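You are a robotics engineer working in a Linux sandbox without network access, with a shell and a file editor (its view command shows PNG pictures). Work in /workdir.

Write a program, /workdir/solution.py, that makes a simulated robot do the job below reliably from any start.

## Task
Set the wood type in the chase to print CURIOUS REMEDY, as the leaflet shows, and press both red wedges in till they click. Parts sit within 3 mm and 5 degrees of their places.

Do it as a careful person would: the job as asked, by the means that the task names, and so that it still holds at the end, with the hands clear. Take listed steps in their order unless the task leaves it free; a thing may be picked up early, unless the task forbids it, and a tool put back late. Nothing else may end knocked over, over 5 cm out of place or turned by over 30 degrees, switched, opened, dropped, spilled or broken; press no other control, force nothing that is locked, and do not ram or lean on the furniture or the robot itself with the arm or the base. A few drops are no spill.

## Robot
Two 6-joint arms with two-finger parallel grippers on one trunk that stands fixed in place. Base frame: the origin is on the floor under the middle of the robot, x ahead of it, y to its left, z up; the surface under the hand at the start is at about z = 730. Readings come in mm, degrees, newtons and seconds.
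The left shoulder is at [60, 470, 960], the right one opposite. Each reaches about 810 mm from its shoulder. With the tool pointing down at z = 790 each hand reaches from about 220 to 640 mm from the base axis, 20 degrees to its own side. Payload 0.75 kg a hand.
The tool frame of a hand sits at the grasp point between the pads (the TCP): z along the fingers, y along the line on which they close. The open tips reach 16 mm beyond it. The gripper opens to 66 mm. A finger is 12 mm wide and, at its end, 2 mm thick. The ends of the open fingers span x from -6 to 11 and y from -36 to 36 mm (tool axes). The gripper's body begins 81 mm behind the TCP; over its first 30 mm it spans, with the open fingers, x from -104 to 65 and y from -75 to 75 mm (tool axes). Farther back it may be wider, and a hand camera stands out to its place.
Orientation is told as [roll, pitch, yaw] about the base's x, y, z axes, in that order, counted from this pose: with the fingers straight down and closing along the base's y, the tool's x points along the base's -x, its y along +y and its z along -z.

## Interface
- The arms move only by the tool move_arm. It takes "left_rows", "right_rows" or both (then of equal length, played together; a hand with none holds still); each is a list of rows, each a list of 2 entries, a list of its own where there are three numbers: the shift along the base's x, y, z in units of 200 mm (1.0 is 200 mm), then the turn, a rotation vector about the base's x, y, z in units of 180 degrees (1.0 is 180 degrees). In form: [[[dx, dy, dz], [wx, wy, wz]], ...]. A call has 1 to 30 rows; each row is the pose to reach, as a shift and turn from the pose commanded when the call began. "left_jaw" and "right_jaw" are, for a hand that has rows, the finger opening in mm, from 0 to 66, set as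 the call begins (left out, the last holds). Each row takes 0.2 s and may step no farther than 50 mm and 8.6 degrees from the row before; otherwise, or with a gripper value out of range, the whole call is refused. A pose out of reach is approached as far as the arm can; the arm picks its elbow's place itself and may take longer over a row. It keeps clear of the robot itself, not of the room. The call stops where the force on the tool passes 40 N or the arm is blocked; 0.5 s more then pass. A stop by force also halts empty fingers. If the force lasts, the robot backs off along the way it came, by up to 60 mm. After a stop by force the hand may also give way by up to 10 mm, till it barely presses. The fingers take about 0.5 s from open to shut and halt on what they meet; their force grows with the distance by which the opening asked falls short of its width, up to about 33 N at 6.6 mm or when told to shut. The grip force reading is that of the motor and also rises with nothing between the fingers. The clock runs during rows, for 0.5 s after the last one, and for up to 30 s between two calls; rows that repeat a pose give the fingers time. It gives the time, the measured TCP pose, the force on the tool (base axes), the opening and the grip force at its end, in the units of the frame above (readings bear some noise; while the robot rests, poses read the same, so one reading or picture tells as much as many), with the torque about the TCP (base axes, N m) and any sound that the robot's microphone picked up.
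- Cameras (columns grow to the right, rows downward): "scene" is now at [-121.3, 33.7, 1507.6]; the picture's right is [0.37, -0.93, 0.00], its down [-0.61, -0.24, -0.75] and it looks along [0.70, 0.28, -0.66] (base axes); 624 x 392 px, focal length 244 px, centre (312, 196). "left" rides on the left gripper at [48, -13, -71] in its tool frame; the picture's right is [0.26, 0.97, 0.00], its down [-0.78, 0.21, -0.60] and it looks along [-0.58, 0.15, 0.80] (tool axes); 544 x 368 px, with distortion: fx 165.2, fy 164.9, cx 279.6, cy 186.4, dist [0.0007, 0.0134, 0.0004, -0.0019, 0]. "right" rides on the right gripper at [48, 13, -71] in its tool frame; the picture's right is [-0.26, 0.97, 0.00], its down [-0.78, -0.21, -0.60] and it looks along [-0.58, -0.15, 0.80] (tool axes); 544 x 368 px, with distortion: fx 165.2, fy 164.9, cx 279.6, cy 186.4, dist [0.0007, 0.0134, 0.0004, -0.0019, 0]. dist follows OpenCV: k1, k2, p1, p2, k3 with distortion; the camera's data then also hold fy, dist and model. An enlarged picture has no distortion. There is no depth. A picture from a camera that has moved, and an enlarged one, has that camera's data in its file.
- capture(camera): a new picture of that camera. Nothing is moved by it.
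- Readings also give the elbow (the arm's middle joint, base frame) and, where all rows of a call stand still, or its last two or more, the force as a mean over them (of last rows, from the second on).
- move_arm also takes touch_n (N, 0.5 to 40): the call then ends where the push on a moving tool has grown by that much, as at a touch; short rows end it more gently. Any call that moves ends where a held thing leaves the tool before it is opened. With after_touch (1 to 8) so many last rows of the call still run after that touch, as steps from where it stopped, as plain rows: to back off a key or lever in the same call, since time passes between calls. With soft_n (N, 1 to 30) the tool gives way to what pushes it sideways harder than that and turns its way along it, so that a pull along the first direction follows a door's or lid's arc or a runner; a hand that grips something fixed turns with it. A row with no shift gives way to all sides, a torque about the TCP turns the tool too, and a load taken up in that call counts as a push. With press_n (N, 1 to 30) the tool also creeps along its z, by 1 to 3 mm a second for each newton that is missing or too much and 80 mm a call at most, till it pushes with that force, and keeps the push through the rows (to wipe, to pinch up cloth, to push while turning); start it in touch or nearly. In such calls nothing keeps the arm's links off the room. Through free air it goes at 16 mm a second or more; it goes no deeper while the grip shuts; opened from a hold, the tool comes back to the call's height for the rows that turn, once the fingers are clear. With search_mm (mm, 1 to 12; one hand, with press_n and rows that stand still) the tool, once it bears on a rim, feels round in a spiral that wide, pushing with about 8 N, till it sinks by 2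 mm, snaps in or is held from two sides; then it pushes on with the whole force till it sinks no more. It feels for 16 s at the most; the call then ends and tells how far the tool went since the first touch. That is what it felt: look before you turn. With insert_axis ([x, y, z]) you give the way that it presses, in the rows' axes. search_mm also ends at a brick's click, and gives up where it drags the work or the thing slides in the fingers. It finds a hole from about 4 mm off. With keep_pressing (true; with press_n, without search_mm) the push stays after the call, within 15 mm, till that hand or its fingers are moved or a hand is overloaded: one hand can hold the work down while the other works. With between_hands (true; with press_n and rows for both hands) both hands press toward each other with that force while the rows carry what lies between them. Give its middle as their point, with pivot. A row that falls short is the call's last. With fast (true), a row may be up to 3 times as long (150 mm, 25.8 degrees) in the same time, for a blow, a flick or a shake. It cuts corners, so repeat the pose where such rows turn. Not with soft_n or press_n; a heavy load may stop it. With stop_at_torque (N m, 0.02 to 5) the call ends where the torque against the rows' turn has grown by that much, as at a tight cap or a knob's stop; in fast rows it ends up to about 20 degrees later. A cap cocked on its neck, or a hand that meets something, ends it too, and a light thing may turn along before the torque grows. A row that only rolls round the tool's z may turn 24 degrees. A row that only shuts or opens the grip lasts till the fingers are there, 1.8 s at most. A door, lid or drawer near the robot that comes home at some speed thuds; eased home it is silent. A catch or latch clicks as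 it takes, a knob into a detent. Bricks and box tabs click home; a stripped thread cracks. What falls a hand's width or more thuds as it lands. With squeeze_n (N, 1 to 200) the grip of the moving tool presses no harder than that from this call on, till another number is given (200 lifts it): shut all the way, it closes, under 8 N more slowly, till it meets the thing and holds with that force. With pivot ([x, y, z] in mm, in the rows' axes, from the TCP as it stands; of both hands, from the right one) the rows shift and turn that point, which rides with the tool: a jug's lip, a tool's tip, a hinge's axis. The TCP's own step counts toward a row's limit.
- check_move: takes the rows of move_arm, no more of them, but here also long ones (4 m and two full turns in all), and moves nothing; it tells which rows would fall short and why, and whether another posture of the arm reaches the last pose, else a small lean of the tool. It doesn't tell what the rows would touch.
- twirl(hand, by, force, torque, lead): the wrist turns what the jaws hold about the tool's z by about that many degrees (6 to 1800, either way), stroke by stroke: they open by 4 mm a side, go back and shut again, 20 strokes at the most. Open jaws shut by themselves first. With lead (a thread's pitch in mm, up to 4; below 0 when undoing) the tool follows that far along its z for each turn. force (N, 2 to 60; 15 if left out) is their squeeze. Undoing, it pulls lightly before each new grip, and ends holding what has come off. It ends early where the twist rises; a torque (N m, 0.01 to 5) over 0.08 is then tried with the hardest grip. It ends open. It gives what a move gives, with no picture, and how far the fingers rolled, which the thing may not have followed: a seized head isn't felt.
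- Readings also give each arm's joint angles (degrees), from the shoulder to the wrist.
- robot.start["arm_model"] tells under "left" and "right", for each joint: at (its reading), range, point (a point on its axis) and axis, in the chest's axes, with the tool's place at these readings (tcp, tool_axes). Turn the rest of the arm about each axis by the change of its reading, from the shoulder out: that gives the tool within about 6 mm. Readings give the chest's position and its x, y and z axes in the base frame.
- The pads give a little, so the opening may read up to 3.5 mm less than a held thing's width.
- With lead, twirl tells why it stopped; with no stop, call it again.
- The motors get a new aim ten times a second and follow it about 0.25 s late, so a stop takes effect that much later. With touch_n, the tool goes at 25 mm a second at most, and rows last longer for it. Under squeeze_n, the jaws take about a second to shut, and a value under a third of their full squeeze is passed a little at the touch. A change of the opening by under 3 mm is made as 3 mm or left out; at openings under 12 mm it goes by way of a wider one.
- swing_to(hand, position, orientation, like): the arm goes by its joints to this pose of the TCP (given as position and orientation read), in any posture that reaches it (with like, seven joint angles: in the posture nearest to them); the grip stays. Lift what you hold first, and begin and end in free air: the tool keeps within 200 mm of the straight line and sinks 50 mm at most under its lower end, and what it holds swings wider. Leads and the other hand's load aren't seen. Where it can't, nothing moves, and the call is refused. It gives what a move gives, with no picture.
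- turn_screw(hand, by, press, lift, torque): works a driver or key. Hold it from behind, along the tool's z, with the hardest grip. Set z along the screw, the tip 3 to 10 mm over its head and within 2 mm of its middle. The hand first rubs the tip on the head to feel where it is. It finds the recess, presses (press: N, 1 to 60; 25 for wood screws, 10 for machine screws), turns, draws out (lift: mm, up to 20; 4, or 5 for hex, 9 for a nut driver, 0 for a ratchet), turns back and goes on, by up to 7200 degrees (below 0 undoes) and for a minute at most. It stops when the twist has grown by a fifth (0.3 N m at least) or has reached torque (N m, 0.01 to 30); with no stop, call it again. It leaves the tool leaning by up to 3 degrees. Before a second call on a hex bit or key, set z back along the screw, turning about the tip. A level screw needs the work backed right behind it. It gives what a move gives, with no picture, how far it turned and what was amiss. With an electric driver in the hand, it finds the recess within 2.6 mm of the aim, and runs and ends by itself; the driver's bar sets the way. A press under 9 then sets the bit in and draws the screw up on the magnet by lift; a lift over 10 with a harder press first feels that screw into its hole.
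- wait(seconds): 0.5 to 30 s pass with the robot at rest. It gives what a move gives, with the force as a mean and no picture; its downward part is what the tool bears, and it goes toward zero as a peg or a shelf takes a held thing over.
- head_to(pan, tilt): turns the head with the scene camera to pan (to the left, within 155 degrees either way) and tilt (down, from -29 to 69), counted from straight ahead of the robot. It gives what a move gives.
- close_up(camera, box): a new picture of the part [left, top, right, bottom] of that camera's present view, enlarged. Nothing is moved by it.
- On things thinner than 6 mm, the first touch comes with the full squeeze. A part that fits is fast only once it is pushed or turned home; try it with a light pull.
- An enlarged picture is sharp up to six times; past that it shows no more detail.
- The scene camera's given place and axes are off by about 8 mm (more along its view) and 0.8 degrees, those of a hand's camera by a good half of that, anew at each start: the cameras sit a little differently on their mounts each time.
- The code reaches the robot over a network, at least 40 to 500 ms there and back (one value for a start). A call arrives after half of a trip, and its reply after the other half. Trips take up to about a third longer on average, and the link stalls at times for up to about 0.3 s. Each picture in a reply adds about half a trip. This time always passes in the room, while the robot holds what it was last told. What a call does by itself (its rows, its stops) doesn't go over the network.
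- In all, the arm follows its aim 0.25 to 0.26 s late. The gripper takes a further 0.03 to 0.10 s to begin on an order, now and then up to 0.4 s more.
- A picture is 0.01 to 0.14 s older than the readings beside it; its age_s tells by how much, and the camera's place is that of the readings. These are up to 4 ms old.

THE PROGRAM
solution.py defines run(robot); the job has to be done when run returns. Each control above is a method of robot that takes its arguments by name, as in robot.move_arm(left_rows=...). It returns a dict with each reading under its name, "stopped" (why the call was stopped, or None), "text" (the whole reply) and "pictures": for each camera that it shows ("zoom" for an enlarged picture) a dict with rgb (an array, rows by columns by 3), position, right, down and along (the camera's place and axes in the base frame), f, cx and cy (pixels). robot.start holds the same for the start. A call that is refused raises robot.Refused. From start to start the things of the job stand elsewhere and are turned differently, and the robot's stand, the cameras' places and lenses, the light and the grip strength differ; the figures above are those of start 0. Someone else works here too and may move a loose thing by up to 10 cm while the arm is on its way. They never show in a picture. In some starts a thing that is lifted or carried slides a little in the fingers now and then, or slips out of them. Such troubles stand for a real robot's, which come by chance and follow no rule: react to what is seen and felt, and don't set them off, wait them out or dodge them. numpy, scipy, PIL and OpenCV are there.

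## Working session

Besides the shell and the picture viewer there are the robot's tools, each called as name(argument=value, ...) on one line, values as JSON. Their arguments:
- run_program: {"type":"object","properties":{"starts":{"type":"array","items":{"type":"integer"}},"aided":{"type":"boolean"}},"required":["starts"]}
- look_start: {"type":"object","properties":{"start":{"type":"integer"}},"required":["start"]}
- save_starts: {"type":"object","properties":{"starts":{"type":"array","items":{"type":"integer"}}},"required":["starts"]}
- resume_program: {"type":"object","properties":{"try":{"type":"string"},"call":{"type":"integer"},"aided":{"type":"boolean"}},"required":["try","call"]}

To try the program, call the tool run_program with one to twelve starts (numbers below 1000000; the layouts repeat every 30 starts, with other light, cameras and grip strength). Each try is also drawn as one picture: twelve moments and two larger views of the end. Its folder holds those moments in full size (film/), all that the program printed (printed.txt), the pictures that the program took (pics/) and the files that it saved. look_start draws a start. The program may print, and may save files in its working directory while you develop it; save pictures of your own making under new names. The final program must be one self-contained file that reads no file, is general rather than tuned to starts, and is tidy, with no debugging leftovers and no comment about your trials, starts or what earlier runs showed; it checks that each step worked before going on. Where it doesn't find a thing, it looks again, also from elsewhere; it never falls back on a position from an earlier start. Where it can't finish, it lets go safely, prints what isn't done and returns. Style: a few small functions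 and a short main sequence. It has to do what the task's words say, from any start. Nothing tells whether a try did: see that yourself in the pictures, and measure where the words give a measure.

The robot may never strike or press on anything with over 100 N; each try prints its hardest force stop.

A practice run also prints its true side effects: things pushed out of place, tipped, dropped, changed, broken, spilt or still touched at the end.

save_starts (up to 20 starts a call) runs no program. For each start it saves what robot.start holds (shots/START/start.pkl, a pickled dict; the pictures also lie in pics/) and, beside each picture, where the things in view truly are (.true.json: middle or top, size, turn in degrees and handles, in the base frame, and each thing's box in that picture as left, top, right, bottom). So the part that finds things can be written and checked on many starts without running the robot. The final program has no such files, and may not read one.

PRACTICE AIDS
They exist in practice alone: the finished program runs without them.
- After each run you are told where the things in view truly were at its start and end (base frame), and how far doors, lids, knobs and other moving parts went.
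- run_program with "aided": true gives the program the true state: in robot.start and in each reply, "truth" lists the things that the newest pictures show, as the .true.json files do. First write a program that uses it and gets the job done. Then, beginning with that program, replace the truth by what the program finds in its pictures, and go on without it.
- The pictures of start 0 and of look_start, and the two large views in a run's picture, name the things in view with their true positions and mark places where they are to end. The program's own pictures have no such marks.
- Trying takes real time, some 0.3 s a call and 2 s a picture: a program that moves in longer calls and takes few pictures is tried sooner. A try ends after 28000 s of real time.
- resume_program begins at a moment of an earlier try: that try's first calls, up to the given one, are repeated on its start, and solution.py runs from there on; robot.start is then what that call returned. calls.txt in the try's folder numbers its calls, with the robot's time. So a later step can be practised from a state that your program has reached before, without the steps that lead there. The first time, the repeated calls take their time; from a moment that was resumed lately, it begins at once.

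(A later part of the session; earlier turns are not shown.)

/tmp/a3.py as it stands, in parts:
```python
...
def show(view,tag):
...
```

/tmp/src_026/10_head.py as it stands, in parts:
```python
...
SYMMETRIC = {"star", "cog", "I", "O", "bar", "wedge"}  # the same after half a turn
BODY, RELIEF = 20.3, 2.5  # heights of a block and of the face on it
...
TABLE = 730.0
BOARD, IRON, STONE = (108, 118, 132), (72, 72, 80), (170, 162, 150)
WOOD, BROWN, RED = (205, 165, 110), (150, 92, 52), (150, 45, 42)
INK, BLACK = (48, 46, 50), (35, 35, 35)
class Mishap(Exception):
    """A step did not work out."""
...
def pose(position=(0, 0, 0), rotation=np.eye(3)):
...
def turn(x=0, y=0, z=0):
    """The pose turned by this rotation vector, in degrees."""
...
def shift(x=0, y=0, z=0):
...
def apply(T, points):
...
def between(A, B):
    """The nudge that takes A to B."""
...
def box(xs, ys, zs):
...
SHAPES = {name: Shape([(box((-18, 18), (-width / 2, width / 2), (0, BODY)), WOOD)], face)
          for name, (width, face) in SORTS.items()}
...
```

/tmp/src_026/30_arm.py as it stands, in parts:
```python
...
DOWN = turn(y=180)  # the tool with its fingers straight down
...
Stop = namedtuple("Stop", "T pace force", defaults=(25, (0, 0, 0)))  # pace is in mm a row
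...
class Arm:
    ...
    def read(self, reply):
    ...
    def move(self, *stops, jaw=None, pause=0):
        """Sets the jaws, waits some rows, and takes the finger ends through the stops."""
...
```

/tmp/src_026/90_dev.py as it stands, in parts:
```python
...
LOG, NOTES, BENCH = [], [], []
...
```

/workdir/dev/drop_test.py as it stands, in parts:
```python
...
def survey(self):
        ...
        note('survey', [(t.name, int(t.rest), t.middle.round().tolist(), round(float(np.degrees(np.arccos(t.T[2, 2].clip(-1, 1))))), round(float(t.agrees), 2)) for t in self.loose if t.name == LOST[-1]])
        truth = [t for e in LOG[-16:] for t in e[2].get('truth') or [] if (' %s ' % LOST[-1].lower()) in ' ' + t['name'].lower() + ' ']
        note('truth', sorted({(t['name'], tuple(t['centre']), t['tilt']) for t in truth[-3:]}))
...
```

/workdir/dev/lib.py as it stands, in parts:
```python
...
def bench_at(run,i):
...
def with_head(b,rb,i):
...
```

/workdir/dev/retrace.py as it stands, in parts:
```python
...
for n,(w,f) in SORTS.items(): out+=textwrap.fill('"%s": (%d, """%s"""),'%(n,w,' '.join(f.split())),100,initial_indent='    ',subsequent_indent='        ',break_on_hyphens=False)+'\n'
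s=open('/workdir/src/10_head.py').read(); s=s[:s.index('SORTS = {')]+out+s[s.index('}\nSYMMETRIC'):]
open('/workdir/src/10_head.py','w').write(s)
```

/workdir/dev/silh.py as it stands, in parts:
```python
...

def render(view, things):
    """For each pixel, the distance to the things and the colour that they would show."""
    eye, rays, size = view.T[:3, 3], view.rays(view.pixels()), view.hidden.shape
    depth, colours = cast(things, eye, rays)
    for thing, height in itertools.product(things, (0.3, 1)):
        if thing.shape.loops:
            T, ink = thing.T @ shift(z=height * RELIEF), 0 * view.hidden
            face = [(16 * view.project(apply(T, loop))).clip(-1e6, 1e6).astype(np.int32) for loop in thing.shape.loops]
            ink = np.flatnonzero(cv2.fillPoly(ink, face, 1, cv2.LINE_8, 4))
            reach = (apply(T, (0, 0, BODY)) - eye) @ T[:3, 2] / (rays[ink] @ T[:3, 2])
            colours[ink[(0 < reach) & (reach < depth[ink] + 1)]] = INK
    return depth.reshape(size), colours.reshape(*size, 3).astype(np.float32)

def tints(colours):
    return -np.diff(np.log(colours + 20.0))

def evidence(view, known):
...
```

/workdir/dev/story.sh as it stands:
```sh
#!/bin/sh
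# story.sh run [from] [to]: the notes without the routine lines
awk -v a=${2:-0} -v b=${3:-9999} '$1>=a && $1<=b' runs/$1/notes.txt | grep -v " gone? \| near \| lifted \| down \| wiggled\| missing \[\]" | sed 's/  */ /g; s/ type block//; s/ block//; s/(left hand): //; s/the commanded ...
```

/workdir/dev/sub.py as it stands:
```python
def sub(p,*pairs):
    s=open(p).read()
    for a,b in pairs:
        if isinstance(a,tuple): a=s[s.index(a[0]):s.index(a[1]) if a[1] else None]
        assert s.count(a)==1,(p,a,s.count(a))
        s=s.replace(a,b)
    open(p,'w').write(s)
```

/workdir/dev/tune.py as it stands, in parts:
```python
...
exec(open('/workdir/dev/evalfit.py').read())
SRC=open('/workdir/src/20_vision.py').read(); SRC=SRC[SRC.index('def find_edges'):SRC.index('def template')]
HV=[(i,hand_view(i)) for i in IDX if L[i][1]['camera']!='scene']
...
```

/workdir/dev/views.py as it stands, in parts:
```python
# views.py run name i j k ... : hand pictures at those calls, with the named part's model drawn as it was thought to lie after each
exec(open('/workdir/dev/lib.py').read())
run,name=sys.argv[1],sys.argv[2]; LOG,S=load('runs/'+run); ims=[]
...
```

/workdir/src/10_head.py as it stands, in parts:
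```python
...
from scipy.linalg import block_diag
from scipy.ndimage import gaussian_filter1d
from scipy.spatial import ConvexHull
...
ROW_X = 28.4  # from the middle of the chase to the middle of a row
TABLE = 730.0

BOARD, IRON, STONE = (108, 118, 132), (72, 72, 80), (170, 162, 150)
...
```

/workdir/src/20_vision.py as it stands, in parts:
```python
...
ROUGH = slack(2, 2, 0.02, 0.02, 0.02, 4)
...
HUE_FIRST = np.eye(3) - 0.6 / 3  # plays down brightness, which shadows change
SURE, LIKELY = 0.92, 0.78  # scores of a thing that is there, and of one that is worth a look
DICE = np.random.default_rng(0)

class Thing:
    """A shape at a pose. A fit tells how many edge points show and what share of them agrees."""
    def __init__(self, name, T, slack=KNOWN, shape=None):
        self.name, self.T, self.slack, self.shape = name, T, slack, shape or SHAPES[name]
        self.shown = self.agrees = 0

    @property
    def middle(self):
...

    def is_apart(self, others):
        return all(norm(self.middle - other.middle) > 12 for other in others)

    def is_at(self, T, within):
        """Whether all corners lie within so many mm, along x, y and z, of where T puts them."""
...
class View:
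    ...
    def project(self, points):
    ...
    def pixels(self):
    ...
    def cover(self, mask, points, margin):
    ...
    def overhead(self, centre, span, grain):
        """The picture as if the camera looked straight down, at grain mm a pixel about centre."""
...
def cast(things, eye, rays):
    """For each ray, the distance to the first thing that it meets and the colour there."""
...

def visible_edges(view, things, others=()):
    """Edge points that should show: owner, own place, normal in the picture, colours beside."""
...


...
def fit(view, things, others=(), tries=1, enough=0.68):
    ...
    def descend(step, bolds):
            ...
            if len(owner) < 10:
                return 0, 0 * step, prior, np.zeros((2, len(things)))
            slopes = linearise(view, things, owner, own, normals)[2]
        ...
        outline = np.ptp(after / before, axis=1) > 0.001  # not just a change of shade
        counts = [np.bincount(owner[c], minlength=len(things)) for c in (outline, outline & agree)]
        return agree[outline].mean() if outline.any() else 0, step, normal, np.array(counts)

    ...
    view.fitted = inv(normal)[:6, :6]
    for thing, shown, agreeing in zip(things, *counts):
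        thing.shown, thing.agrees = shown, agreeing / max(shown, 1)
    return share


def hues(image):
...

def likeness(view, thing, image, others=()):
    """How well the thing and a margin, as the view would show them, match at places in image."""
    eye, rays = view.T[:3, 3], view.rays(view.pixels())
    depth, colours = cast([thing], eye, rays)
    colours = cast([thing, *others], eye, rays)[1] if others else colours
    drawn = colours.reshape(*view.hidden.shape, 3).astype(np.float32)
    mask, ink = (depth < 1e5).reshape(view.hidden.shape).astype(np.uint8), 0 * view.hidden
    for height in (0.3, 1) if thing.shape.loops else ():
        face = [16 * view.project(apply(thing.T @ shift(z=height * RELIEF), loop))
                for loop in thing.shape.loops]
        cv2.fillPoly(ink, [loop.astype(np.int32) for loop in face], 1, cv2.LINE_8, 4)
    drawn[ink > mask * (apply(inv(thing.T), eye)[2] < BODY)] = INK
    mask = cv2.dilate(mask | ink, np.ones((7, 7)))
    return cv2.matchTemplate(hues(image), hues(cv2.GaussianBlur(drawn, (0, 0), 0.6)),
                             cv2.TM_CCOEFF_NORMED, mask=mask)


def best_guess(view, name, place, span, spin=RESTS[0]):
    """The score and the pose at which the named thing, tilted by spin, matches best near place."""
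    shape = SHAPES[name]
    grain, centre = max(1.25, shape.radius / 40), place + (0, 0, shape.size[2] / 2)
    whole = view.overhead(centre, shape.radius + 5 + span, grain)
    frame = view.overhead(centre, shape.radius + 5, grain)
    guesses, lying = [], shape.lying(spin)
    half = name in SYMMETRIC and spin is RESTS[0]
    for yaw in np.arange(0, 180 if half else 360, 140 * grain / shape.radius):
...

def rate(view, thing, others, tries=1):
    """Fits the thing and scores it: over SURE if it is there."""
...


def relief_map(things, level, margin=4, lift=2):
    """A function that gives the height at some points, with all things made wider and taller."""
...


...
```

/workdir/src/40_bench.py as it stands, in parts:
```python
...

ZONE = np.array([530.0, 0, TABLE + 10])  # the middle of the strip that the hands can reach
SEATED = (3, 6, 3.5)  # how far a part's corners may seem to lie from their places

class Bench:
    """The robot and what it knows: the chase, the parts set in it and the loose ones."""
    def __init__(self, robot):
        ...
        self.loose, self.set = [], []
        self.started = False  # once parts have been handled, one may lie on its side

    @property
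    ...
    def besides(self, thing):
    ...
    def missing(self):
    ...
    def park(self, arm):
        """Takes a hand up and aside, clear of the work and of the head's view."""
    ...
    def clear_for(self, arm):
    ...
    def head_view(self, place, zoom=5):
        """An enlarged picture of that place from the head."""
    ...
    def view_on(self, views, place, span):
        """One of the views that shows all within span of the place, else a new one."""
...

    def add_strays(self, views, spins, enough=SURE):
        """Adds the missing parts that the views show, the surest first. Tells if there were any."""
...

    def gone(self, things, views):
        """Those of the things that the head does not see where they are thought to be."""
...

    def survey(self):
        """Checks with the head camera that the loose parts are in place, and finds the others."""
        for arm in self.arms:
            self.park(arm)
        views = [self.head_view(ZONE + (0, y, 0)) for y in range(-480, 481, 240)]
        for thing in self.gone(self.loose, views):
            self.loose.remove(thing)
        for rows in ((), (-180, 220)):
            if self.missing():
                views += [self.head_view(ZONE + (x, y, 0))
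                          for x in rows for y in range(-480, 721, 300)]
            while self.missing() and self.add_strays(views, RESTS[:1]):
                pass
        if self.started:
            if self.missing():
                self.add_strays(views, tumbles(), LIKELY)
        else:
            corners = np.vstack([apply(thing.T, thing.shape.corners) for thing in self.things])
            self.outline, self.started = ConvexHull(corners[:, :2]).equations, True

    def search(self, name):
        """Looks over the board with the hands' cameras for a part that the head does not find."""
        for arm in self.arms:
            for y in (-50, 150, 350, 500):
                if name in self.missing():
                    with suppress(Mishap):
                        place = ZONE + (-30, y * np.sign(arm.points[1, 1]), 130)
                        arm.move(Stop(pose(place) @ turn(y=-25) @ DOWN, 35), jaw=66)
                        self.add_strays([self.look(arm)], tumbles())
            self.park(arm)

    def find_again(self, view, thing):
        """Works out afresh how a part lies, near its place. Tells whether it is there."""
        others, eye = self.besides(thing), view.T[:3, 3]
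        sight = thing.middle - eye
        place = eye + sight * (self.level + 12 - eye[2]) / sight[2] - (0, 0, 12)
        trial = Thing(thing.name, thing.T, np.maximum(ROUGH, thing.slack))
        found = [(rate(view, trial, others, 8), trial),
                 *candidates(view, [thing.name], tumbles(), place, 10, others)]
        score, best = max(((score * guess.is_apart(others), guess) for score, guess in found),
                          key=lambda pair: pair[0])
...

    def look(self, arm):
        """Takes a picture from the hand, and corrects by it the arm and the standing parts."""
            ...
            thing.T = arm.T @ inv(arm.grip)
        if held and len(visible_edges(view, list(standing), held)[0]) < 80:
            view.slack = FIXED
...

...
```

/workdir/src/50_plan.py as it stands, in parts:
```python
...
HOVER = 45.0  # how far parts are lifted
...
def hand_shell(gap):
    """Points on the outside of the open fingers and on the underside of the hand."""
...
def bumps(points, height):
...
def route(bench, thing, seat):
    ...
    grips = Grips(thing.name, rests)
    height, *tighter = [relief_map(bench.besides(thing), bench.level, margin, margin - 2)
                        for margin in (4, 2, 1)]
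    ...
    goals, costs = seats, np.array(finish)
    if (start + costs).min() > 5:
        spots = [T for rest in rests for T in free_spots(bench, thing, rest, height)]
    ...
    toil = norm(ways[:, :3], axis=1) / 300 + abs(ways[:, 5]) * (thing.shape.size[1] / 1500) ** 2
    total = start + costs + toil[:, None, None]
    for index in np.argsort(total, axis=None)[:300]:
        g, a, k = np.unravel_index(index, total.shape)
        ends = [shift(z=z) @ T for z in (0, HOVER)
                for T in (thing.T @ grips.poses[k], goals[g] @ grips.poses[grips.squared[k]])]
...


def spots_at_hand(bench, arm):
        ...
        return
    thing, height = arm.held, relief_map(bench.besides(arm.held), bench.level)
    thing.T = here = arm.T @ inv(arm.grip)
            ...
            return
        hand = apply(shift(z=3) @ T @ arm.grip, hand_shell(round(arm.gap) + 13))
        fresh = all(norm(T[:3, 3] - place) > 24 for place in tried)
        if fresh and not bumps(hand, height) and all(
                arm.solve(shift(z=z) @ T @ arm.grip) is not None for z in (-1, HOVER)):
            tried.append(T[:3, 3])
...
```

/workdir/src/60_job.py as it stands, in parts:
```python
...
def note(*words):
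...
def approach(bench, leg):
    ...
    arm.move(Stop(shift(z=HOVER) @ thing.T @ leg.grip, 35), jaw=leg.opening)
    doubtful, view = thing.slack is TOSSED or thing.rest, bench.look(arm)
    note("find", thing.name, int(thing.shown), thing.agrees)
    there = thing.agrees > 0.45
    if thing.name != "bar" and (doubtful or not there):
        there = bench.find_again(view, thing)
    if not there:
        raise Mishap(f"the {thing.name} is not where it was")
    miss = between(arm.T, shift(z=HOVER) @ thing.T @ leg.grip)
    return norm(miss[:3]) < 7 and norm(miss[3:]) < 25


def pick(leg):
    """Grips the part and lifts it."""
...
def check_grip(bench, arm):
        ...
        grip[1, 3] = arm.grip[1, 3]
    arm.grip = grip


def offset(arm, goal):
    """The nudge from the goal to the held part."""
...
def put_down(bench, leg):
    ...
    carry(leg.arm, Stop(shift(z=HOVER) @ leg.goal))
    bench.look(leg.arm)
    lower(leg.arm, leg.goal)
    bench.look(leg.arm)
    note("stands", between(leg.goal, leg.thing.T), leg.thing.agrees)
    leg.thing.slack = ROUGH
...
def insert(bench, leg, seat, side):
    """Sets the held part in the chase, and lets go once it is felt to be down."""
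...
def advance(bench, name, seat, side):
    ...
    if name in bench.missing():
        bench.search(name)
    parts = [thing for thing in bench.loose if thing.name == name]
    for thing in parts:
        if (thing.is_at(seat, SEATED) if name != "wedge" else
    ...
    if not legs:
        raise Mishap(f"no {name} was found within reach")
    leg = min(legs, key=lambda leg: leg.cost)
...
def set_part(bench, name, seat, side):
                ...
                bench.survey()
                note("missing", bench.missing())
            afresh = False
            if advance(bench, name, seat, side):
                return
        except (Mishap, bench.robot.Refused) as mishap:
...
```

View /tmp/m.png

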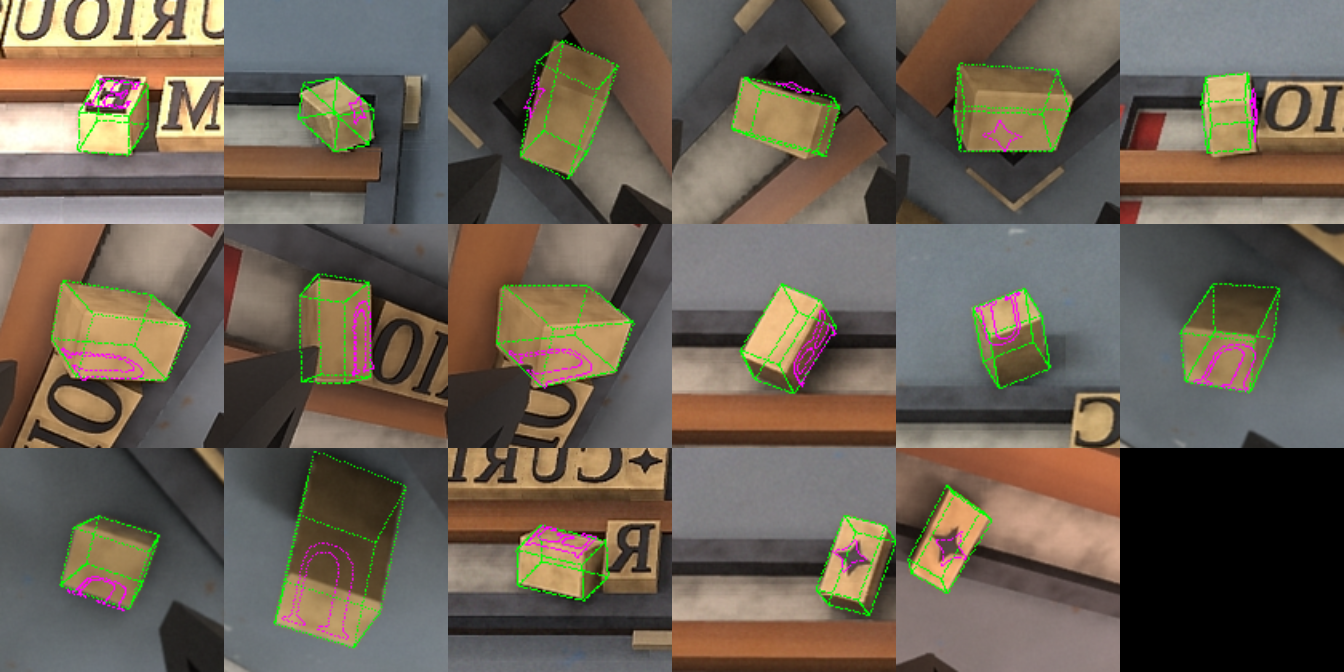

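```bash
cd /workdir && cp -r src /tmp/src_027 && cat > src/25_fallen.py <<'EOF'
# ---------------------------------------------------------------- parts that have fallen

PALETTE = np.array([BOARD, WOOD, BROWN, RED])  # all greys count as the first
QUARTER_TURNS = Rotation.create_group("O").as_matrix()


def tints(colours):
    return -np.diff(np.log(np.add(colours, 20.0)))


def kind_of(colours):
    return norm(tints(colours)[..., None, :] - tints(PALETTE), axis=-1).argmin(-1)


def evidence(view, known):
    """For each pixel, the distance to the known things, and the odds of each kind of colour.

    Odds run from -1 to 1, against what those things would show. The view itself teaches the hues.
    """
    depth, drawn = render(view, known)
    seen, usual = [np.moveaxis((25 * tints(colours) + 12).astype(int).clip(0, 47), -1, 0)
                   for colours in (cv2.GaussianBlur(view.image, (0, 0), 0.7), PALETTE)]
    expected, (counts, prior) = kind_of(drawn), np.zeros((2, len(PALETTE), 48, 48))
    np.add.at(counts, (expected, *seen), view.hidden == 0)
    prior[(range(len(PALETTE)), *usual)] = 300
    counts = gaussian_filter(counts, (0, 0.7, 0.7)) + gaussian_filter(prior, (0, 2.5, 2.5))
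    odds = np.log(counts / counts.sum((1, 2), keepdims=True) + 1e-4)[:, seen[0], seen[1]]
    odds = ((odds - np.take_along_axis(odds, expected[None], 0)) / 1.5).clip(-1, 1)
    odds[:, [0, -1]] = odds[:, :, [0, -1]] = odds[:, view.hidden > 0] = 0
    return depth, odds


def skin(shape):
    """Points spread over a part, from its middle, with their normals and kinds of colour."""
    (planes, colour), step = shape.solids[0], shape.radius ** 0.5 / 1.8
    grid = box(*[size * (np.arange(0.5, count) / count - 0.5)
                 for size, count in zip(shape.size, np.round(shape.size / step))])
    gaps = (grid + (0, 0, shape.size[2] / 2)) @ planes[:, :3].T + planes[:, 3]
    rows, faces = np.nonzero((gaps > -step) & (gaps.max(1, keepdims=True) < 0))
    normals = planes[faces, :3]
    points, inked = grid[rows] - gaps[rows, faces, None] * normals, np.zeros(len(rows), bool)
    for loop in shape.loops:
        outline = loop[:, :2].astype(np.float32)
        inked ^= [cv2.pointPolygonTest(outline, (x, y), False) > 0 for x, y, _ in points]
    inked &= normals[:, 2] > 0.9
    return points + np.outer(inked, (0, 0, RELIEF)), normals, kind_of(colour) * ~inked


def locate(views, name, place, known, size=600):
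    """The part near place, lying any way, whose outlines fit the views best, and a score up to 1.

    Poses are bred: the best tenth stays, and the rest are its shifted and turned copies.
    """
    shape, height = SHAPES[name], relief_map(known, -1, 0)
    points, normals, kinds = skin(shape)
    sightings = [(view, *evidence(view, known)) for view in views]

    def judge(spins, middles):
        spots, outward = points @ spins.swapaxes(1, 2), normals @ spins.swapaxes(1, 2)
        spots += middles[:, None]
        scores = 0.01 * spins[:, 2, 2] - 0.006 * abs((spots[..., 2] - height(spots)).min(1))
        for view, depth, odds in sightings:
            sights, last = view.T[:3, 3] - spots, np.subtract(depth.shape[::-1], 1)
            u, v = np.moveaxis(view.project(spots).round().clip(0, last).astype(int), 2, 0)
            reach = norm(sights, axis=2)
            areas = (sights * outward).sum(2).clip(0) * norm(view.T[:3, 3] - place) ** 2 / reach ** 3
            scores += 4 * (areas * (reach < depth[v, u] + 1) * odds[kinds, v, u]).mean(1) / len(views)
        return scores

    spins, middles = Rotation.random(size, DICE).as_matrix(), np.tile(place, (size, 1))
    few = size // 10
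    for scale in np.geomspace(12, 0.5, 36):
        steps = scale * DICE.normal(size=(size, 6)) * DICE.uniform(0.2, 1, (size, 1))
        steps[:few] = 0
        spins = Rotation.from_rotvec(1.25 * steps[:, 3:] / shape.radius).as_matrix() @ spins
        spins[-2 * few:] = spins[-2 * few:] @ DICE.choice(QUARTER_TURNS, 2 * few)
        middles = middles + steps[:, :3]
        scores = judge(spins, middles)
        best = np.resize(np.argsort(-scores)[:few], size)
        spins, middles = spins[best], middles[best]
    return scores.max(), Thing(name, pose(middles[0], spins[0]) @ shift(z=-shape.size[2] / 2))


EOF
cat > /tmp/e7.py <<'EOF'
import sys; sys.path.insert(0,'/workdir/dev')
from sub import sub
sub('src/10_head.py',("import gaussian_filter1d","import gaussian_filter, gaussian_filter1d"))
sub('src/20_vision.py',
("""SURE, LIKELY = 0.92, 0.78  # scores of a thing that is there, and of one that is worth a look
""","""SURE = 0.92  # a score that only a thing which is really there reaches
"""),
("""        self.shown = self.agrees = 0
""","""        self.shown = self.agrees = 0
        self.fallen = False
"""),
("""    def is_apart(self, others):
        return all(norm(self.middle - other.middle) > 12 for other in others)

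""",""),
("""def visible_edges(""",'''def render(view, things):
    """For each pixel, the distance to the things and the colour that they would show."""
    eye, rays, size = view.T[:3, 3], view.rays(view.pixels()), view.hidden.shape
    depth, colours = cast(things, eye, rays)
    for thing, height in itertools.product(things, (0.3, 1)):
        if thing.shape.loops:
            T = thing.T @ shift(z=height * RELIEF)
            face = [(16 * view.project(apply(T, loop))).clip(-1e6, 1e6).astype(np.int32)
                    for loop in thing.shape.loops]
            ink = np.flatnonzero(cv2.fillPoly(0 * view.hidden, face, 1, cv2.LINE_8, 4))
            reach = (apply(T, (0, 0, BODY)) - eye) @ T[:3, 2] / (rays[ink] @ T[:3, 2])
            colours[ink[(0 < reach) & (reach < depth[ink] + 1)]] = INK
    return depth.reshape(size), colours.reshape(*size, 3).astype(np.float32)


def visible_edges('''),
("np.zeros((2, len(things)))","np.zeros((4, len(things)))"),
("""        counts = [np.bincount(owner[c], minlength=len(things)) for c in (outline, outline & agree)]
""","""        inked = outline & (before == INK).all(1)
        counts = [np.bincount(owner[chosen], minlength=len(things))
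                  for chosen in (outline, outline & agree, inked, inked & agree)]
"""),
("""    for thing, shown, agreeing in zip(things, *counts):
        thing.shown, thing.agrees = shown, agreeing / max(shown, 1)
""","""    for thing, shown, agreeing, inked, read in zip(things, *counts):
        thing.shown, thing.agrees = shown, min(agreeing / max(shown, 1), (2 * read + 4) / (inked + 4))
"""),
(("def likeness(","def rate("),
'''def likeness(view, thing, image, others=()):
    """How well the thing and a margin, as the view would show them, match at places in image."""
    depth, drawn = render(view, [thing])
    mask = cv2.dilate(((depth < 1e5) | (drawn == INK).all(2)).astype(np.uint8), np.ones((7, 7)))
    drawn = render(view, [thing, *others])[1] if others else drawn
    return cv2.matchTemplate(hues(image), hues(cv2.GaussianBlur(drawn, (0, 0), 0.6)),
                             cv2.TM_CCOEFF_NORMED, mask=mask)


def best_guess(view, name, place, span):
    """The score and the pose at which the named thing, upright, matches best near place."""
    shape, guesses = SHAPES[name], []
    grain, centre = max(1.25, shape.radius / 40), place + (0, 0, shape.size[2] / 2)
    whole = view.overhead(centre, shape.radius + 5 + span, grain)
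    frame = view.overhead(centre, shape.radius + 5, grain)
    for yaw in np.arange(0, 180 if name in SYMMETRIC else 360, 140 * grain / shape.radius):
        T = pose(place) @ turn(z=yaw)
        scores = likeness(frame, Thing(name, T), whole.image)
        _, score, _, peak = cv2.minMaxLoc(np.nan_to_num(scores, posinf=0))
        x, y = grain * (np.array(peak) - len(scores) // 2)
        guesses.append((score, shift(x, -y) @ T))
    return max(guesses, key=lambda guess: guess[0])


'''),
(("def relief_map(",None),
'''def candidates(view, names, place, span, others):
    """Named things that might stand near place, with their scores."""
    guesses = sorted(((*best_guess(view, name, place, span), name) for name in names),
                     key=lambda guess: -guess[0])
    for _, T, name in guesses[:3]:
        for flip in (0,) if name in SYMMETRIC else (0, 180):
            thing = Thing(name, T @ turn(z=flip), ROUGH)
            yield rate(view, thing, others), thing


def warm(view, known):
    """A mask of the wood and red in the view, less the known things."""
    red, _, blue = cv2.split(cv2.GaussianBlur(view.image, (0, 0), 1))
    covered = view.hidden.copy()
    for thing in known:
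        view.cover(covered, apply(thing.T, thing.shape.corners), 2)
    mask = (red - blue > 0.17 * (red + blue)) & (red > 45) & (covered == 0)
    return cv2.morphologyEx(mask.astype(np.uint8), cv2.MORPH_CLOSE, np.ones((7, 7)))


def patches(view, mask, height):
    """Place, at that height, and half extent of each patch of the mask that could be a part."""
    mask = cv2.morphologyEx(mask.astype(np.uint8), cv2.MORPH_OPEN, np.ones((9, 9)))
    for outline in cv2.findContours(mask, cv2.RETR_EXTERNAL, cv2.CHAIN_APPROX_NONE)[0]:
        rays = view.rays(outline[:, 0])
        if rays[:, 2].max() < -0.3:
            points = view.T[:3, 3] + rays * (height - view.T[2, 3]) / rays[:, 2:]
            place, span = (points.min(0) + points.max(0)) / 2, np.ptp(points, axis=0).max() / 2
            if span < 160 and abs(place[0] - ZONE[0]) < 260:
                yield place, span


def relief_map(things, margin=4, lift=2):
    """A function that gives the height at some points, with all things made wider and taller.

    The first of the things stands on the board.
    """
    heights = np.full((1200, 2000), things[0].T[2, 3], np.float32)
    solids = [apply(thing.T, corners) + (0, 1000, lift + RELIEF * bool(thing.shape.loops))
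              for thing in things for corners in thing.shape.solid_corners]
    for corners in sorted(solids, key=lambda corners: corners[:, 2].max()):
        outline = cv2.convexHull(corners[:, 1::-1].round().astype(np.int32))
        cv2.fillConvexPoly(heights, outline, corners[:, 2].max())
    widen = cv2.dilate if margin > 0 else cv2.erode
    heights = widen(heights, np.ones((2 * abs(margin) + 1,) * 2))
    return lambda points: heights[(points[..., 0] + 0.5).astype(int).clip(0, 1199),
                                  (points[..., 1] + 1000.5).astype(int).clip(0, 1999)]


'''))
sub('src/10_head.py',("TABLE = 730.0\n","ZONE = np.array([530.0, 0, 740])  # the middle of the strip of board that the hands can reach\n"))
sub('src/40_bench.py',
("ZONE = np.array([530.0, 0, TABLE + 10])  # the middle of the strip that the hands can reach\n",""),
("        self.started = False  # once parts have been handled, one may lie on its side\n",""),
(("    def add_strays(","    def gone("),
'''    def add_strays(self, views):
        """Adds missing parts that stand on the board, the surest first. Tells if there were any."""
        spots, found, count = [], [], len(self.loose)
        for view in views:
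            spots += patches(view, warm(view, self.set + self.loose), self.level + 12)
        spots.sort(key=lambda spot: -spot[1])
        for k, (place, span) in enumerate(spots):
            if span > 16 and all(norm(place - other) + span > wide + 6 for other, wide in spots[:k]):
                place, names = np.r_[place[:2], self.level], set(self.missing())
                view = self.view_on(views, place, min(span + 10, 60))
                found += candidates(view, names - {"bar"}, place, span - 10, self.things)
                if span > 70 and "bar" in names:
                    view = self.view_on(views, place, 130)
                    found += candidates(view, ["bar"], place, 50, self.things)
        for score, thing in sorted(found, key=lambda pair: -pair[0]):
            if score > SURE and thing.name in self.missing():
                under = relief_map(self.things, -3)(apply(thing.T, thing.shape.points))
                if under.max() < self.level + 1:
                    self.loose.append(thing)
        return len(self.loose) > count

'''),
(("    def survey(","    def look("),
'''    def survey(self):
        """Checks with the head camera that the loose parts are in place, and finds the others."""
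        for arm in self.arms:
            self.park(arm)
        views = [self.head_view(ZONE + (0, y, 0)) for y in range(-480, 481, 240)]
        for thing in self.gone(self.loose, views):
            self.loose.remove(thing)
        for rows in ((), (-180, 220)):
            if self.missing():
                views += [self.head_view(ZONE + (x, y, 0))
                          for x in rows for y in range(-480, 721, 300)]
            while self.missing() and self.add_strays(views):
                pass
            for name in self.missing() if self.outline is not None else ():
                self.search(name, views)
        for arm, y in itertools.product(self.arms, (0, 220, 440)):
            if self.missing():
                place = ZONE + (0, y * np.sign(arm.points[1, 1]), 60)
                for view in self.look_from(arm, place, [0]):
                    self.search(self.missing()[0], [view])

    def search(self, name, views):
        """Examines the likeliest places where the views show something like the missing part."""
        guesses, kind = [], kind_of(SHAPES[name].solids[0][1])
        for view in views:
            mask = evidence(view, self.things)[1][kind] > 0.3
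            guesses += [locate([view], name, place, self.things, 200)
                        for place, span in patches(view, mask, self.level + 20) if span > 7]
        guesses.sort(key=lambda guess: -guess[0])
        note("guesses", name, [(round(float(s), 2), *t.middle.round().tolist()) for s, t in guesses[:5]])
        tried = []
        for score, thing in guesses:
            if score > 0.3 and len(tried) < 3 and all(norm(thing.middle - p) > 25 for p in tried):
                tried.append(thing.middle)
                if self.examine(thing):
                    return

    def look_from(self, arm, place, yaws):
        """Views of the place from the hand, turned by each of these angles that it can."""
        x, y, _ = place - arm.points[1]
        outward, views = pose(place) @ turn(z=np.degrees(np.arctan2(y, x))) @ turn(y=-15), []
        self.clear_for(arm)
        for yaw in yaws:
            with suppress(Mishap):
                arm.move(Stop(outward @ turn(z=yaw) @ shift(-45, 0, 65) @ DOWN, 35), jaw=66)
                views.append(self.look(arm))
        return views

    def examine(self, guess):
        """Looks at a part from all sides, and adds it as it lies. Tells whether it was there."""
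        views = []
        for arm in sorted(self.arms, key=lambda arm: norm(guess.middle - arm.points[1])):
            if len(views) < 3:
                views += self.look_from(arm, guess.middle, (-150, -80, 0, 80, 150))
        score, thing = locate(views, guess.name, guess.middle, self.things) if views else (0, None)
        note("examined", guess.name, len(views), score, *([thing.middle, thing.T[:3, 2], thing.T[:3, 0]] if thing else []))
        if score > 0.3:
            thing.fallen = True
            self.loose.append(thing)
        return score > 0.3

'''),
("        if held and len(visible_edges(view, list(standing), held)[0]) < 80:","        if len(visible_edges(view, list(standing), held)[0]) < (80 if held else 40):"))
sub('src/50_plan.py',
("relief_map(bench.besides(thing), bench.level, margin, margin - 2)","relief_map(bench.besides(thing), margin, margin - 2)"),
("relief_map(bench.besides(arm.held), bench.level)","relief_map(bench.besides(arm.held))"),
("    if (start + costs).min() > 5:","    if thing.fallen or (start + costs).min() > 5:"),
("""    total = start + costs + toil[:, None, None]
""","""    total = start + costs + toil[:, None, None]
    if thing.fallen:  # it goes by way of the board, where its face is read again
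        total[:len(seats)] = np.inf
"""),
("""        hand = apply(shift(z=3) @ T @ arm.grip, hand_shell(round(arm.gap) + 13))
        fresh = all(norm(T[:3, 3] - place) > 24 for place in tried)
        if fresh and not bumps(hand, height) and all(
""","""        shell = apply(arm.grip, hand_shell(round(arm.gap) + 13))
        T = shift(z=max(0, bench.level - apply(T, shell)[:, 2].min())) @ T
        fresh = all(norm(T[:3, 3] - place) > 24 for place in tried)
        if fresh and not bumps(apply(shift(z=3) @ T, shell), height) and all(
"""))
sub('src/60_job.py',
(("    doubtful, view =","def pick("),
'''    bench.look(arm)
    note("find", thing.name, int(thing.shown), thing.agrees)
    if thing.agrees < 0.45 and not thing.fallen:
        bench.loose.remove(thing)
        bench.survey()
        return False
    return norm(between(arm.T, shift(z=HOVER) @ thing.T @ leg.grip)[:3]) < 7


'''),
("""    bench.look(leg.arm)
    note("stands", between(leg.goal, leg.thing.T), leg.thing.agrees)
    leg.thing.slack = ROUGH
""","""    if leg.thing.fallen:
        bench.loose.remove(leg.thing)
        return bench.survey()
    bench.look(leg.arm)
    note("stands", between(leg.goal, leg.thing.T), leg.thing.agrees)
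    leg.thing.slack = ROUGH
"""),
("""        bench.search(name)
    parts = [thing for thing in bench.loose if thing.name == name]
""","""        raise Mishap(f"the {name} was not found")
    parts = [thing for thing in bench.loose if thing.name == name]
    parts = [thing for thing in parts if thing.T[2, 3] > bench.level + 2] or parts
"""),
("no {name} was found within reach","the {name} cannot be gripped where it lies"))
EOF
python3 /tmp/e7.py; grep -n "outline\|TABLE\|LIKELY\|TOSSED" src/*.py | grep -v "^src/2"
```

```text
src/10_head.py:24:# Each sort's width, and the outlines of its face in tenths of a mm (x runs up the letter).
src/30_arm.py:189:        """Measures where the camera sits from the outline of the open fingers."""
src/40_bench.py:12:        self.chase = self.head = self.outline = None
src/40_bench.py:121:            for name in self.missing() if self.outline is not None else ():
src/50_plan.py:76:    outline = box(np.linspace(-x, x, 7), np.linspace(-y, y, 7 + int(y / 5)), (0,))
src/50_plan.py:79:        for yaw in range(0, 360, 45) if (bench.outline @ (x, y, 1)).max() < -5 else ():
src/50_plan.py:81:            if height(apply(T, outline)).max() < bench.level + 1:
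src/60_job.py:157:    thing.slack = TOSSED
```

```bash
cd /workdir && cat > /tmp/e8.py <<'EOF'
import sys; sys.path.insert(0,'/workdir/dev')
from sub import sub
sub('src/40_bench.py',
("""            for name in self.missing() if self.outline is not None else ():
                self.search(name, views)
""","""        for name in self.missing():
            self.search(name, views)
"""))
sub('src/60_job.py',
("""        bench.loose.remove(thing)
        bench.survey()
        return False
    return norm(""","""        bench.survey()
        if thing in bench.loose:  # the head sees it there, but the hand does not
            bench.loose.remove(thing)
            bench.examine(thing)
        return False
    return norm("""),
("""    arm.grip = grip
""","""    arm.grip = grip
    if grip[2, 3] < thing.shape.size[2] - 12:
        raise Mishap(f"the {thing.name} has slid up between the fingers")
"""),
("""        note("missing", bench.missing())
        for arm in reversed""","""        note("missing", bench.missing())
        corners = np.vstack([apply(thing.T, thing.shape.corners) for thing in bench.things])
        bench.outline = ConvexHull(corners[:, :2]).equations
        for arm in reversed"""))
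EOF
python3 /tmp/e8.py; cat > /tmp/a10.py <<'EOF'
exec(open('/workdir/dev/tilted.py').read())
def note(*w):
    if w[0]=='guesses': print('   ',*w)
Bench.examine=lambda s,t: True
Bench.look_from=lambda *a: []
cases=(('027_start49','E',246,(467,191,763)),('027_start53','star',63,(522,103,763)),('027_start55','U',182,(522,238,766)),('027_start52','R',81,(530,216,767)),('027_start44','U',90,(584,168,759)),('027_start45','E',268,(461,133,765)),('025_start52','star',45,(535,128,766)),('025_start45','D',229,(470,210,763)),
 ('027_start44','bar',30,None),('027_start45','bar',45,None),('027_start49','bar',30,None),('027_start53','bar',32,None),('027_start46','wedge',368,None),('027_start47','wedge',432,None))
for run,name,first,c in cases[int(sys.argv[1])::2]:
    run='runs/'+run; rb,b=bench_at(run,first); with_head(b,rb,first); off=b.chase.T[:3,3]-(495,190,741)
    if c is None: c=[t['centre'] for e in rb.LOG[first:first+18] for t in e[2].get('truth') or [] if name in t['name']][-2:]
    print(run,name,np.array(c)+off); t0=time.time(); before=list(b.loose); b.survey(); print('    missing',b.missing(),'new',[(t.name,t.middle.round()) for t in b.loose if t not in before],'%.0fs'%(time.time()-t0),flush=True)
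EOF
export OMP_NUM_THREADS=1 OPENBLAS_NUM_THREADS=1
(timeout 560 python3 /tmp/a10.py 0 > /tmp/o1.txt 2>&1 &) ; timeout 560 python3 /tmp/a10.py 1 > /tmp/o2.txt 2>&1; sleep 20; cat /tmp/o1.txt /tmp/o2.txt
```

```text
runs/027_start49 E [465.67 186.11 761.47]
    guesses E [(0.93, 780.0, 64.0, 757.0), (0.93, 779.0, 97.0, 758.0), (0.92, 764.0, 308.0, 761.0), (0.9, 730.0, 94.0, 759.0), (0.9, 756.0, 269.0, 762.0)]
    missing ['E'] new [] 61s
runs/027_start55 U [514.29 237.69 768.14]
    guesses U [(0.93, 771.0, 59.0, 763.0), (0.91, 502.0, 234.0, 782.0), (0.89, 772.0, 69.0, 763.0), (0.89, 721.0, 78.0, 763.0), (0.88, 771.0, 74.0, 764.0)]
    missing ['U'] new [] 60s
runs/027_start44 U [572.72 162.53 758.9 ]
    guesses U [(1.04, 571.0, 162.0, 760.0), (1.03, 571.0, 161.0, 760.0), (1.02, 576.0, 163.0, 755.0), (1.01, 570.0, 161.0, 762.0), (0.99, 567.0, 160.0, 765.0)]
    missing ['U'] new [] 59s
runs/025_start52 star [529.8  157.24 766.71]
    guesses star [(0.97, 779.0, 107.0, 759.0), (0.97, 530.0, 157.0, 765.0), (0.96, 780.0, 125.0, 759.0), (0.94, 777.0, 144.0, 762.0), (0.94, 530.0, 158.0, 766.0)]
    missing ['star'] new [] 47s
runs/027_start44 bar [[578.72 200.53 746.9 ]
 [578.72 200.53 746.9 ]]
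    missing [] new [('bar', array([567., 187., 747.]))] 2s
runs/027_start49 bar [[516.67 185.11 761.48]
 [516.67 185.11 761.48]]
    guesses bar [(1.32, 511.0, 184.0, 769.0), (1.26, 508.0, 183.0, 770.0), (1.26, 515.0, 184.0, 764.0), (1.13, 507.0, 183.0, 774.0), (1.1, 512.0, 185.0, 767.0)]
    missing ['bar'] new [] 15s
Traceback (most recent call last):
  File "/tmp/a10.py", line 11, in <module>
    print(run,name,np.array(c)+off); t0=time.time(); before=list(b.loose); b.survey(); print('    missing',b.missing(),'new',[(t.name,t.middle.round()) for t in b.loose if t not in before],'%.0fs'%(time.time()-t0),flush=True)
                   ~~~~~~~~~~~^~~~
ValueError: operands could not be broadcast together with shapes (0,) (3,) 
runs/027_start53 star [505.87  97.44 762.31]
    guesses star [(1.08, 490.0, 95.0, 780.0), (1.06, 504.0, 97.0, 764.0), (1.06, 503.0, 98.0, 764.0), (1.06, 505.0, 97.0, 763.0), (1.05, 505.0, 97.0, 763.0)]
    missing ['star'] new [] 81s
runs/027_start52 R [526.27 209.38 767.5 ]
    guesses R [(1.04, 523.0, 208.0, 770.0), (1.01, 524.0, 208.0, 769.0), (0.99, 526.0, 208.0, 767.0), (0.91, 777.0, 52.0, 761.0), (0.88, 726.0, 55.0, 762.0)]
    missing ['R'] new [] 56s
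runs/027_start45 E [456.07 127.42 764.5 ]
    guesses E [(1.18, 446.0, 125.0, 776.0), (1.17, 456.0, 128.0, 763.0), (1.17, 455.0, 128.0, 764.0), (1.12, 445.0, 126.0, 777.0), (0.96, 773.0, 46.0, 760.0)]
    missing ['E'] new [] 65s
runs/025_start45 D [463.79 237.62 762.87]
    guesses D [(1.14, 738.0, 97.0, 763.0), (0.98, 749.0, 299.0, 756.0), (0.96, 749.0, 299.0, 756.0), (0.9, 758.0, 340.0, 763.0), (0.88, 755.0, 144.0, 763.0)]
    missing ['D'] new [] 54s
runs/027_start45 bar [[494.07 185.42 771.51]
 [489.07 184.42 752.51]]
    guesses bar [(1.15, 491.0, 179.0, 769.0), (0.99, 499.0, 181.0, 762.0), (0.95, 497.0, 182.0, 763.0), (0.93, 499.0, 181.0, 761.0), (0.83, 492.0, 183.0, 770.0)]
    missing ['bar'] new [] 15s
runs/027_start53 bar [[482.87 187.44 772.31]
 [477.87 184.44 752.31]]
    guesses bar [(0.58, 469.0, 172.0, 771.0), (0.58, 475.0, 172.0, 765.0), (0.57, 470.0, 171.0, 769.0), (0.45, 473.0, 190.0, 766.0), (0.44, 476.0, 167.0, 761.0)]
    missing ['bar'] new [] 13s
Traceback (most recent call last):
  File "/tmp/a10.py", line 11, in <module>
    print(run,name,np.array(c)+off); t0=time.time(); before=list(b.loose); b.survey(); print('    missing',b.missing(),'new',[(t.name,t.middle.round()) for t in b.loose if t not in before],'%.0fs'%(time.time()-t0),flush=True)
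                   ~~~~~~~~~~~^~~~
ValueError: operands could not be broadcast together with shapes (0,) (3,) 
```

```bash
cd /workdir && dev/story.sh 027_start44 30 50 | head; cat > /tmp/e9.py <<'EOF'
import sys; sys.path.insert(0,'/workdir/dev')
from sub import sub
sub('src/40_bench.py',
(("    def search(","    def look_from("),
'''    def search(self, name, views):
        """Examines places where the views show something like the missing part, the nearest first."""
        kind, tried = kind_of(SHAPES[name].solids[0][1]), []
        spots = [(place, view) for view in views for place, span in patches(
            view, evidence(view, self.things)[1][kind] > 0.3, self.level + 20) if span > 7]
        for place, view in sorted(spots, key=lambda spot: norm((spot[0] - ZONE) * (1, 0.2, 0))):
            if len(tried) < 3 and all(norm(place - other) > 25 for other in tried):
                score, guess = locate([view], name, place, self.things, 200)
                note("guess", name, score, guess.middle)
                if score > 0.45:
                    tried.append(place)
                    if self.examine(guess):
                        return

'''),
("""        if score > 0.3:
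            thing.fallen""","""        if score > 0.5:
            thing.fallen"""),
("        return score > 0.3\n","        return score > 0.5\n"))
EOF
python3 /tmp/e9.py; sed -i "s/if w\[0\]=='guesses': print('   ',\*w)/if w[0]=='guess': print('   %.2f'%w[2],w[3].round(),end='')/; s/if name in t\['name'\]\]\[-2:\]/if name in t['name']][-2:] or [(0,0,0)]/" /tmp/a10.py
export OMP_NUM_THREADS=1 OPENBLAS_NUM_THREADS=1
(timeout 560 python3 /tmp/a10.py 0 > /tmp/o1.txt 2>&1 &) ; timeout 560 python3 /tmp/a10.py 1 > /tmp/o2.txt 2>&1; sleep 20; cat /tmp/o1.txt /tmp/o2.txt
```

```text
 30 DROP bar [76. 4.6 38.6]
 30 MISHAP dropped on purpose
 38 survey [('bar', 0, [567.0, 187.0, 747.0], 0, 0.99)]
 38 truth [('spacing bar', (579.0, 193.0, 747.0), 0)]
 38 LEG bar left 21.76 [566.9 187.2 740.9] -> [580. 200. 740.9] [-0.2 -0.4 -0.9]
 40 find bar 106 0.89
 45 put [-0.2 0.2 1. 0.1 -0.2 -0.3]
 47 stands [-1. 0.5 -0. -0. -0. -0.8] 0.88
 47 LEG bar left 0.37 [579. 200.5 740.9] -> [483.7 184.5 746.8] [-0. -0.1 -1. ]
 49 find bar 284 0.99
runs/027_start49 E [465.67 186.11 761.47]
   0.09 [502.  95. 789.]   -0.03 [554.  80. 739.]   0.77 [454. 183. 774.]    missing ['E'] new [] 13s
runs/027_start55 U [514.29 237.69 768.14]
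   0.34 [502. 130. 788.]   0.31 [500. 130. 786.]   0.16 [500. 100. 787.]   0.84 [510. 238. 773.]    missing ['U'] new [] 14s
runs/027_start44 U [572.72 162.53 758.9 ]
   0.06 [488.  62. 776.]   0.05 [490.  57. 768.]   0.27 [494. 102. 789.]   0.24 [491. 107. 784.]   0.28 [495. 104. 786.]   1.01 [572. 162. 759.]    missing ['U'] new [] 16s
runs/025_start52 star [529.8  157.24 766.71]
   0.08 [548. 113. 742.]   0.03 [520.  96. 775.]   0.12 [494.  44. 766.]   0.06 [501.  88. 766.]   0.94 [529. 158. 765.]    missing ['star'] new [] 12s
runs/027_start44 bar [[578.72 200.53 746.9 ]
 [578.72 200.53 746.9 ]]
    missing [] new [('bar', array([567., 187., 747.]))] 2s
runs/027_start49 bar [[516.67 185.11 761.48]
 [516.67 185.11 761.48]]
   0.13 [525. 103. 764.]   1.13 [505. 177. 776.]    missing ['bar'] new [] 8s
runs/027_start46 wedge [[ 1.29  1.72 -2.07]]
    missing [] new [('wedge', array([408., 298., 749.]))] 1s
runs/027_start53 star [505.87  97.44 762.31]
   0.71 [505.  96. 763.]    missing ['star'] new [] 8s
runs/027_start52 R [526.27 209.38 767.5 ]
   0.33 [503. 125. 787.]   0.31 [504. 125. 787.]   0.01 [469.  31. 753.]   0.04 [489.  61. 778.]   0.07 [503.  55. 768.]   0.99 [526. 208. 767.]    missing ['R'] new [] 16s
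runs/027_start45 E [456.07 127.42 764.5 ]
   0.28 [502. 126. 788.]   0.31 [504. 125. 786.]   0.19 [507.  97. 786.]   1.17 [456. 128. 763.]    missing ['E'] new [] 15s
runs/025_start45 D [463.79 237.62 762.87]
   0.01 [499. 139. 780.]   0.24 [502. 142. 784.]   0.26 [499. 158. 790.]   0.85 [442. 227. 782.]    missing ['D'] new [] 15s
runs/027_start45 bar [[494.07 185.42 771.51]
 [489.07 184.42 752.51]]
   0.11 [500.  93. 768.]   0.84 [488. 180. 775.]    missing ['bar'] new [] 8s
runs/027_start53 bar [[482.87 187.44 772.31]
 [477.87 184.44 752.31]]
   0.55 [474. 167. 766.]    missing ['bar'] new [] 7s
runs/027_start47 wedge [[ 3.84 -0.54 -1.56]]
   1.00 [436. 284. 775.]    missing ['wedge'] new [] 8s
```

```bash
cd /workdir && cat > /tmp/e10.py <<'EOF'
import sys; sys.path.insert(0,'/workdir/dev')
from sub import sub
sub('src/40_bench.py',
(("    def examine(","    def look(self"),
'''    def examine(self, guess):
        """Looks at a part from all sides, and adds it as it lies. Tells whether it was there."""
        for arm in self.arms:
            self.park(arm)
        views = [self.head_view(guess.middle)]
        for arm in sorted(self.arms, key=lambda arm: norm(guess.middle - arm.points[1])):
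            if len(views) < 4:
                views += self.look_from(arm, guess.middle, (-150, -80, 0, 80, 150))
        score, thing = locate(views, guess.name, guess.middle, self.things)
        note("examined", guess.name, len(views), score, thing.middle, thing.T[:3, 2], thing.T[:3, 0])
        if score > 0.4:
            thing.fallen = True
            self.loose.append(thing)
        return score > 0.4

'''))
sub('dev/drop_test.py',("LOG[-16:]","LOG[-6:]"))
EOF
python3 /tmp/e10.py; ./build.sh && cat dev/drop_test.py >> solution.py && python3 -m py_compile solution.py && python3 -m pyflakes solution.py 2>&1 | head; export OMP_NUM_THREADS=1; sed -i '/^def hues/d' dev/margins.py; timeout 300 python3 dev/margins.py 0.6 runs/025_start44 runs/025_start49
```

```text
python3.13: No module named pyflakes
start44 18 missing [] low ['1.13 E', '1.17 wedge'] margin ['0.21 R/E', '0.21 O/D'] stray ['0.77 wedge'] 96s
Traceback (most recent call last):
  File "/workdir/dev/margins.py", line 10, in <module>
    b.survey()
    ~~~~~~~~^^
  File "/workdir/src/40_bench.py", line 122, in survey
    self.search(name, views)
    ~~~~~~~~~~~^^^^^^^^^^^^^
  File "/workdir/src/40_bench.py", line 140, in search
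    if self.examine(guess):
       ~~~~~~~~~~~~^^^^^^^
  File "/workdir/src/40_bench.py", line 161, in examine
    views += self.look_from(arm, guess.middle, (-150, -80, 0, 80, 150))
             ~~~~~~~~~~~~~~^^^^^^^^^^^^^^^^^^^^^^^^^^^^^^^^^^^^^^^^^^^^
  File "/workdir/src/40_bench.py", line 150, in look_from
    arm.move(Stop(outward @ turn(z=yaw) @ shift(-45, 0, 65) @ DOWN, 35), jaw=66)
    ~~~~~~~~^^^^^^^^^^^^^^^^^^^^^^^^^^^^^^^^^^^^^^^^^^^^^^^^^^^^^^^^^^^^^^^^^^^^
  File "/workdir/src/30_arm.py", line 151, in move
    self.anchor()
    ~~~~~~~~~~~^^
  File "/workdir/src/30_arm.py", line 108, in anchor
    self.read(self.robot.move_arm(**{f"{self.side}_rows": rows}))
              ~~~~~~~~~~~~~~~~~~~^^^^^^^^^^^^^^^^^^^^^^^^^^^^^^^
  File "<string>", line 24, in f
EOFError: (12, 'move_arm')
```

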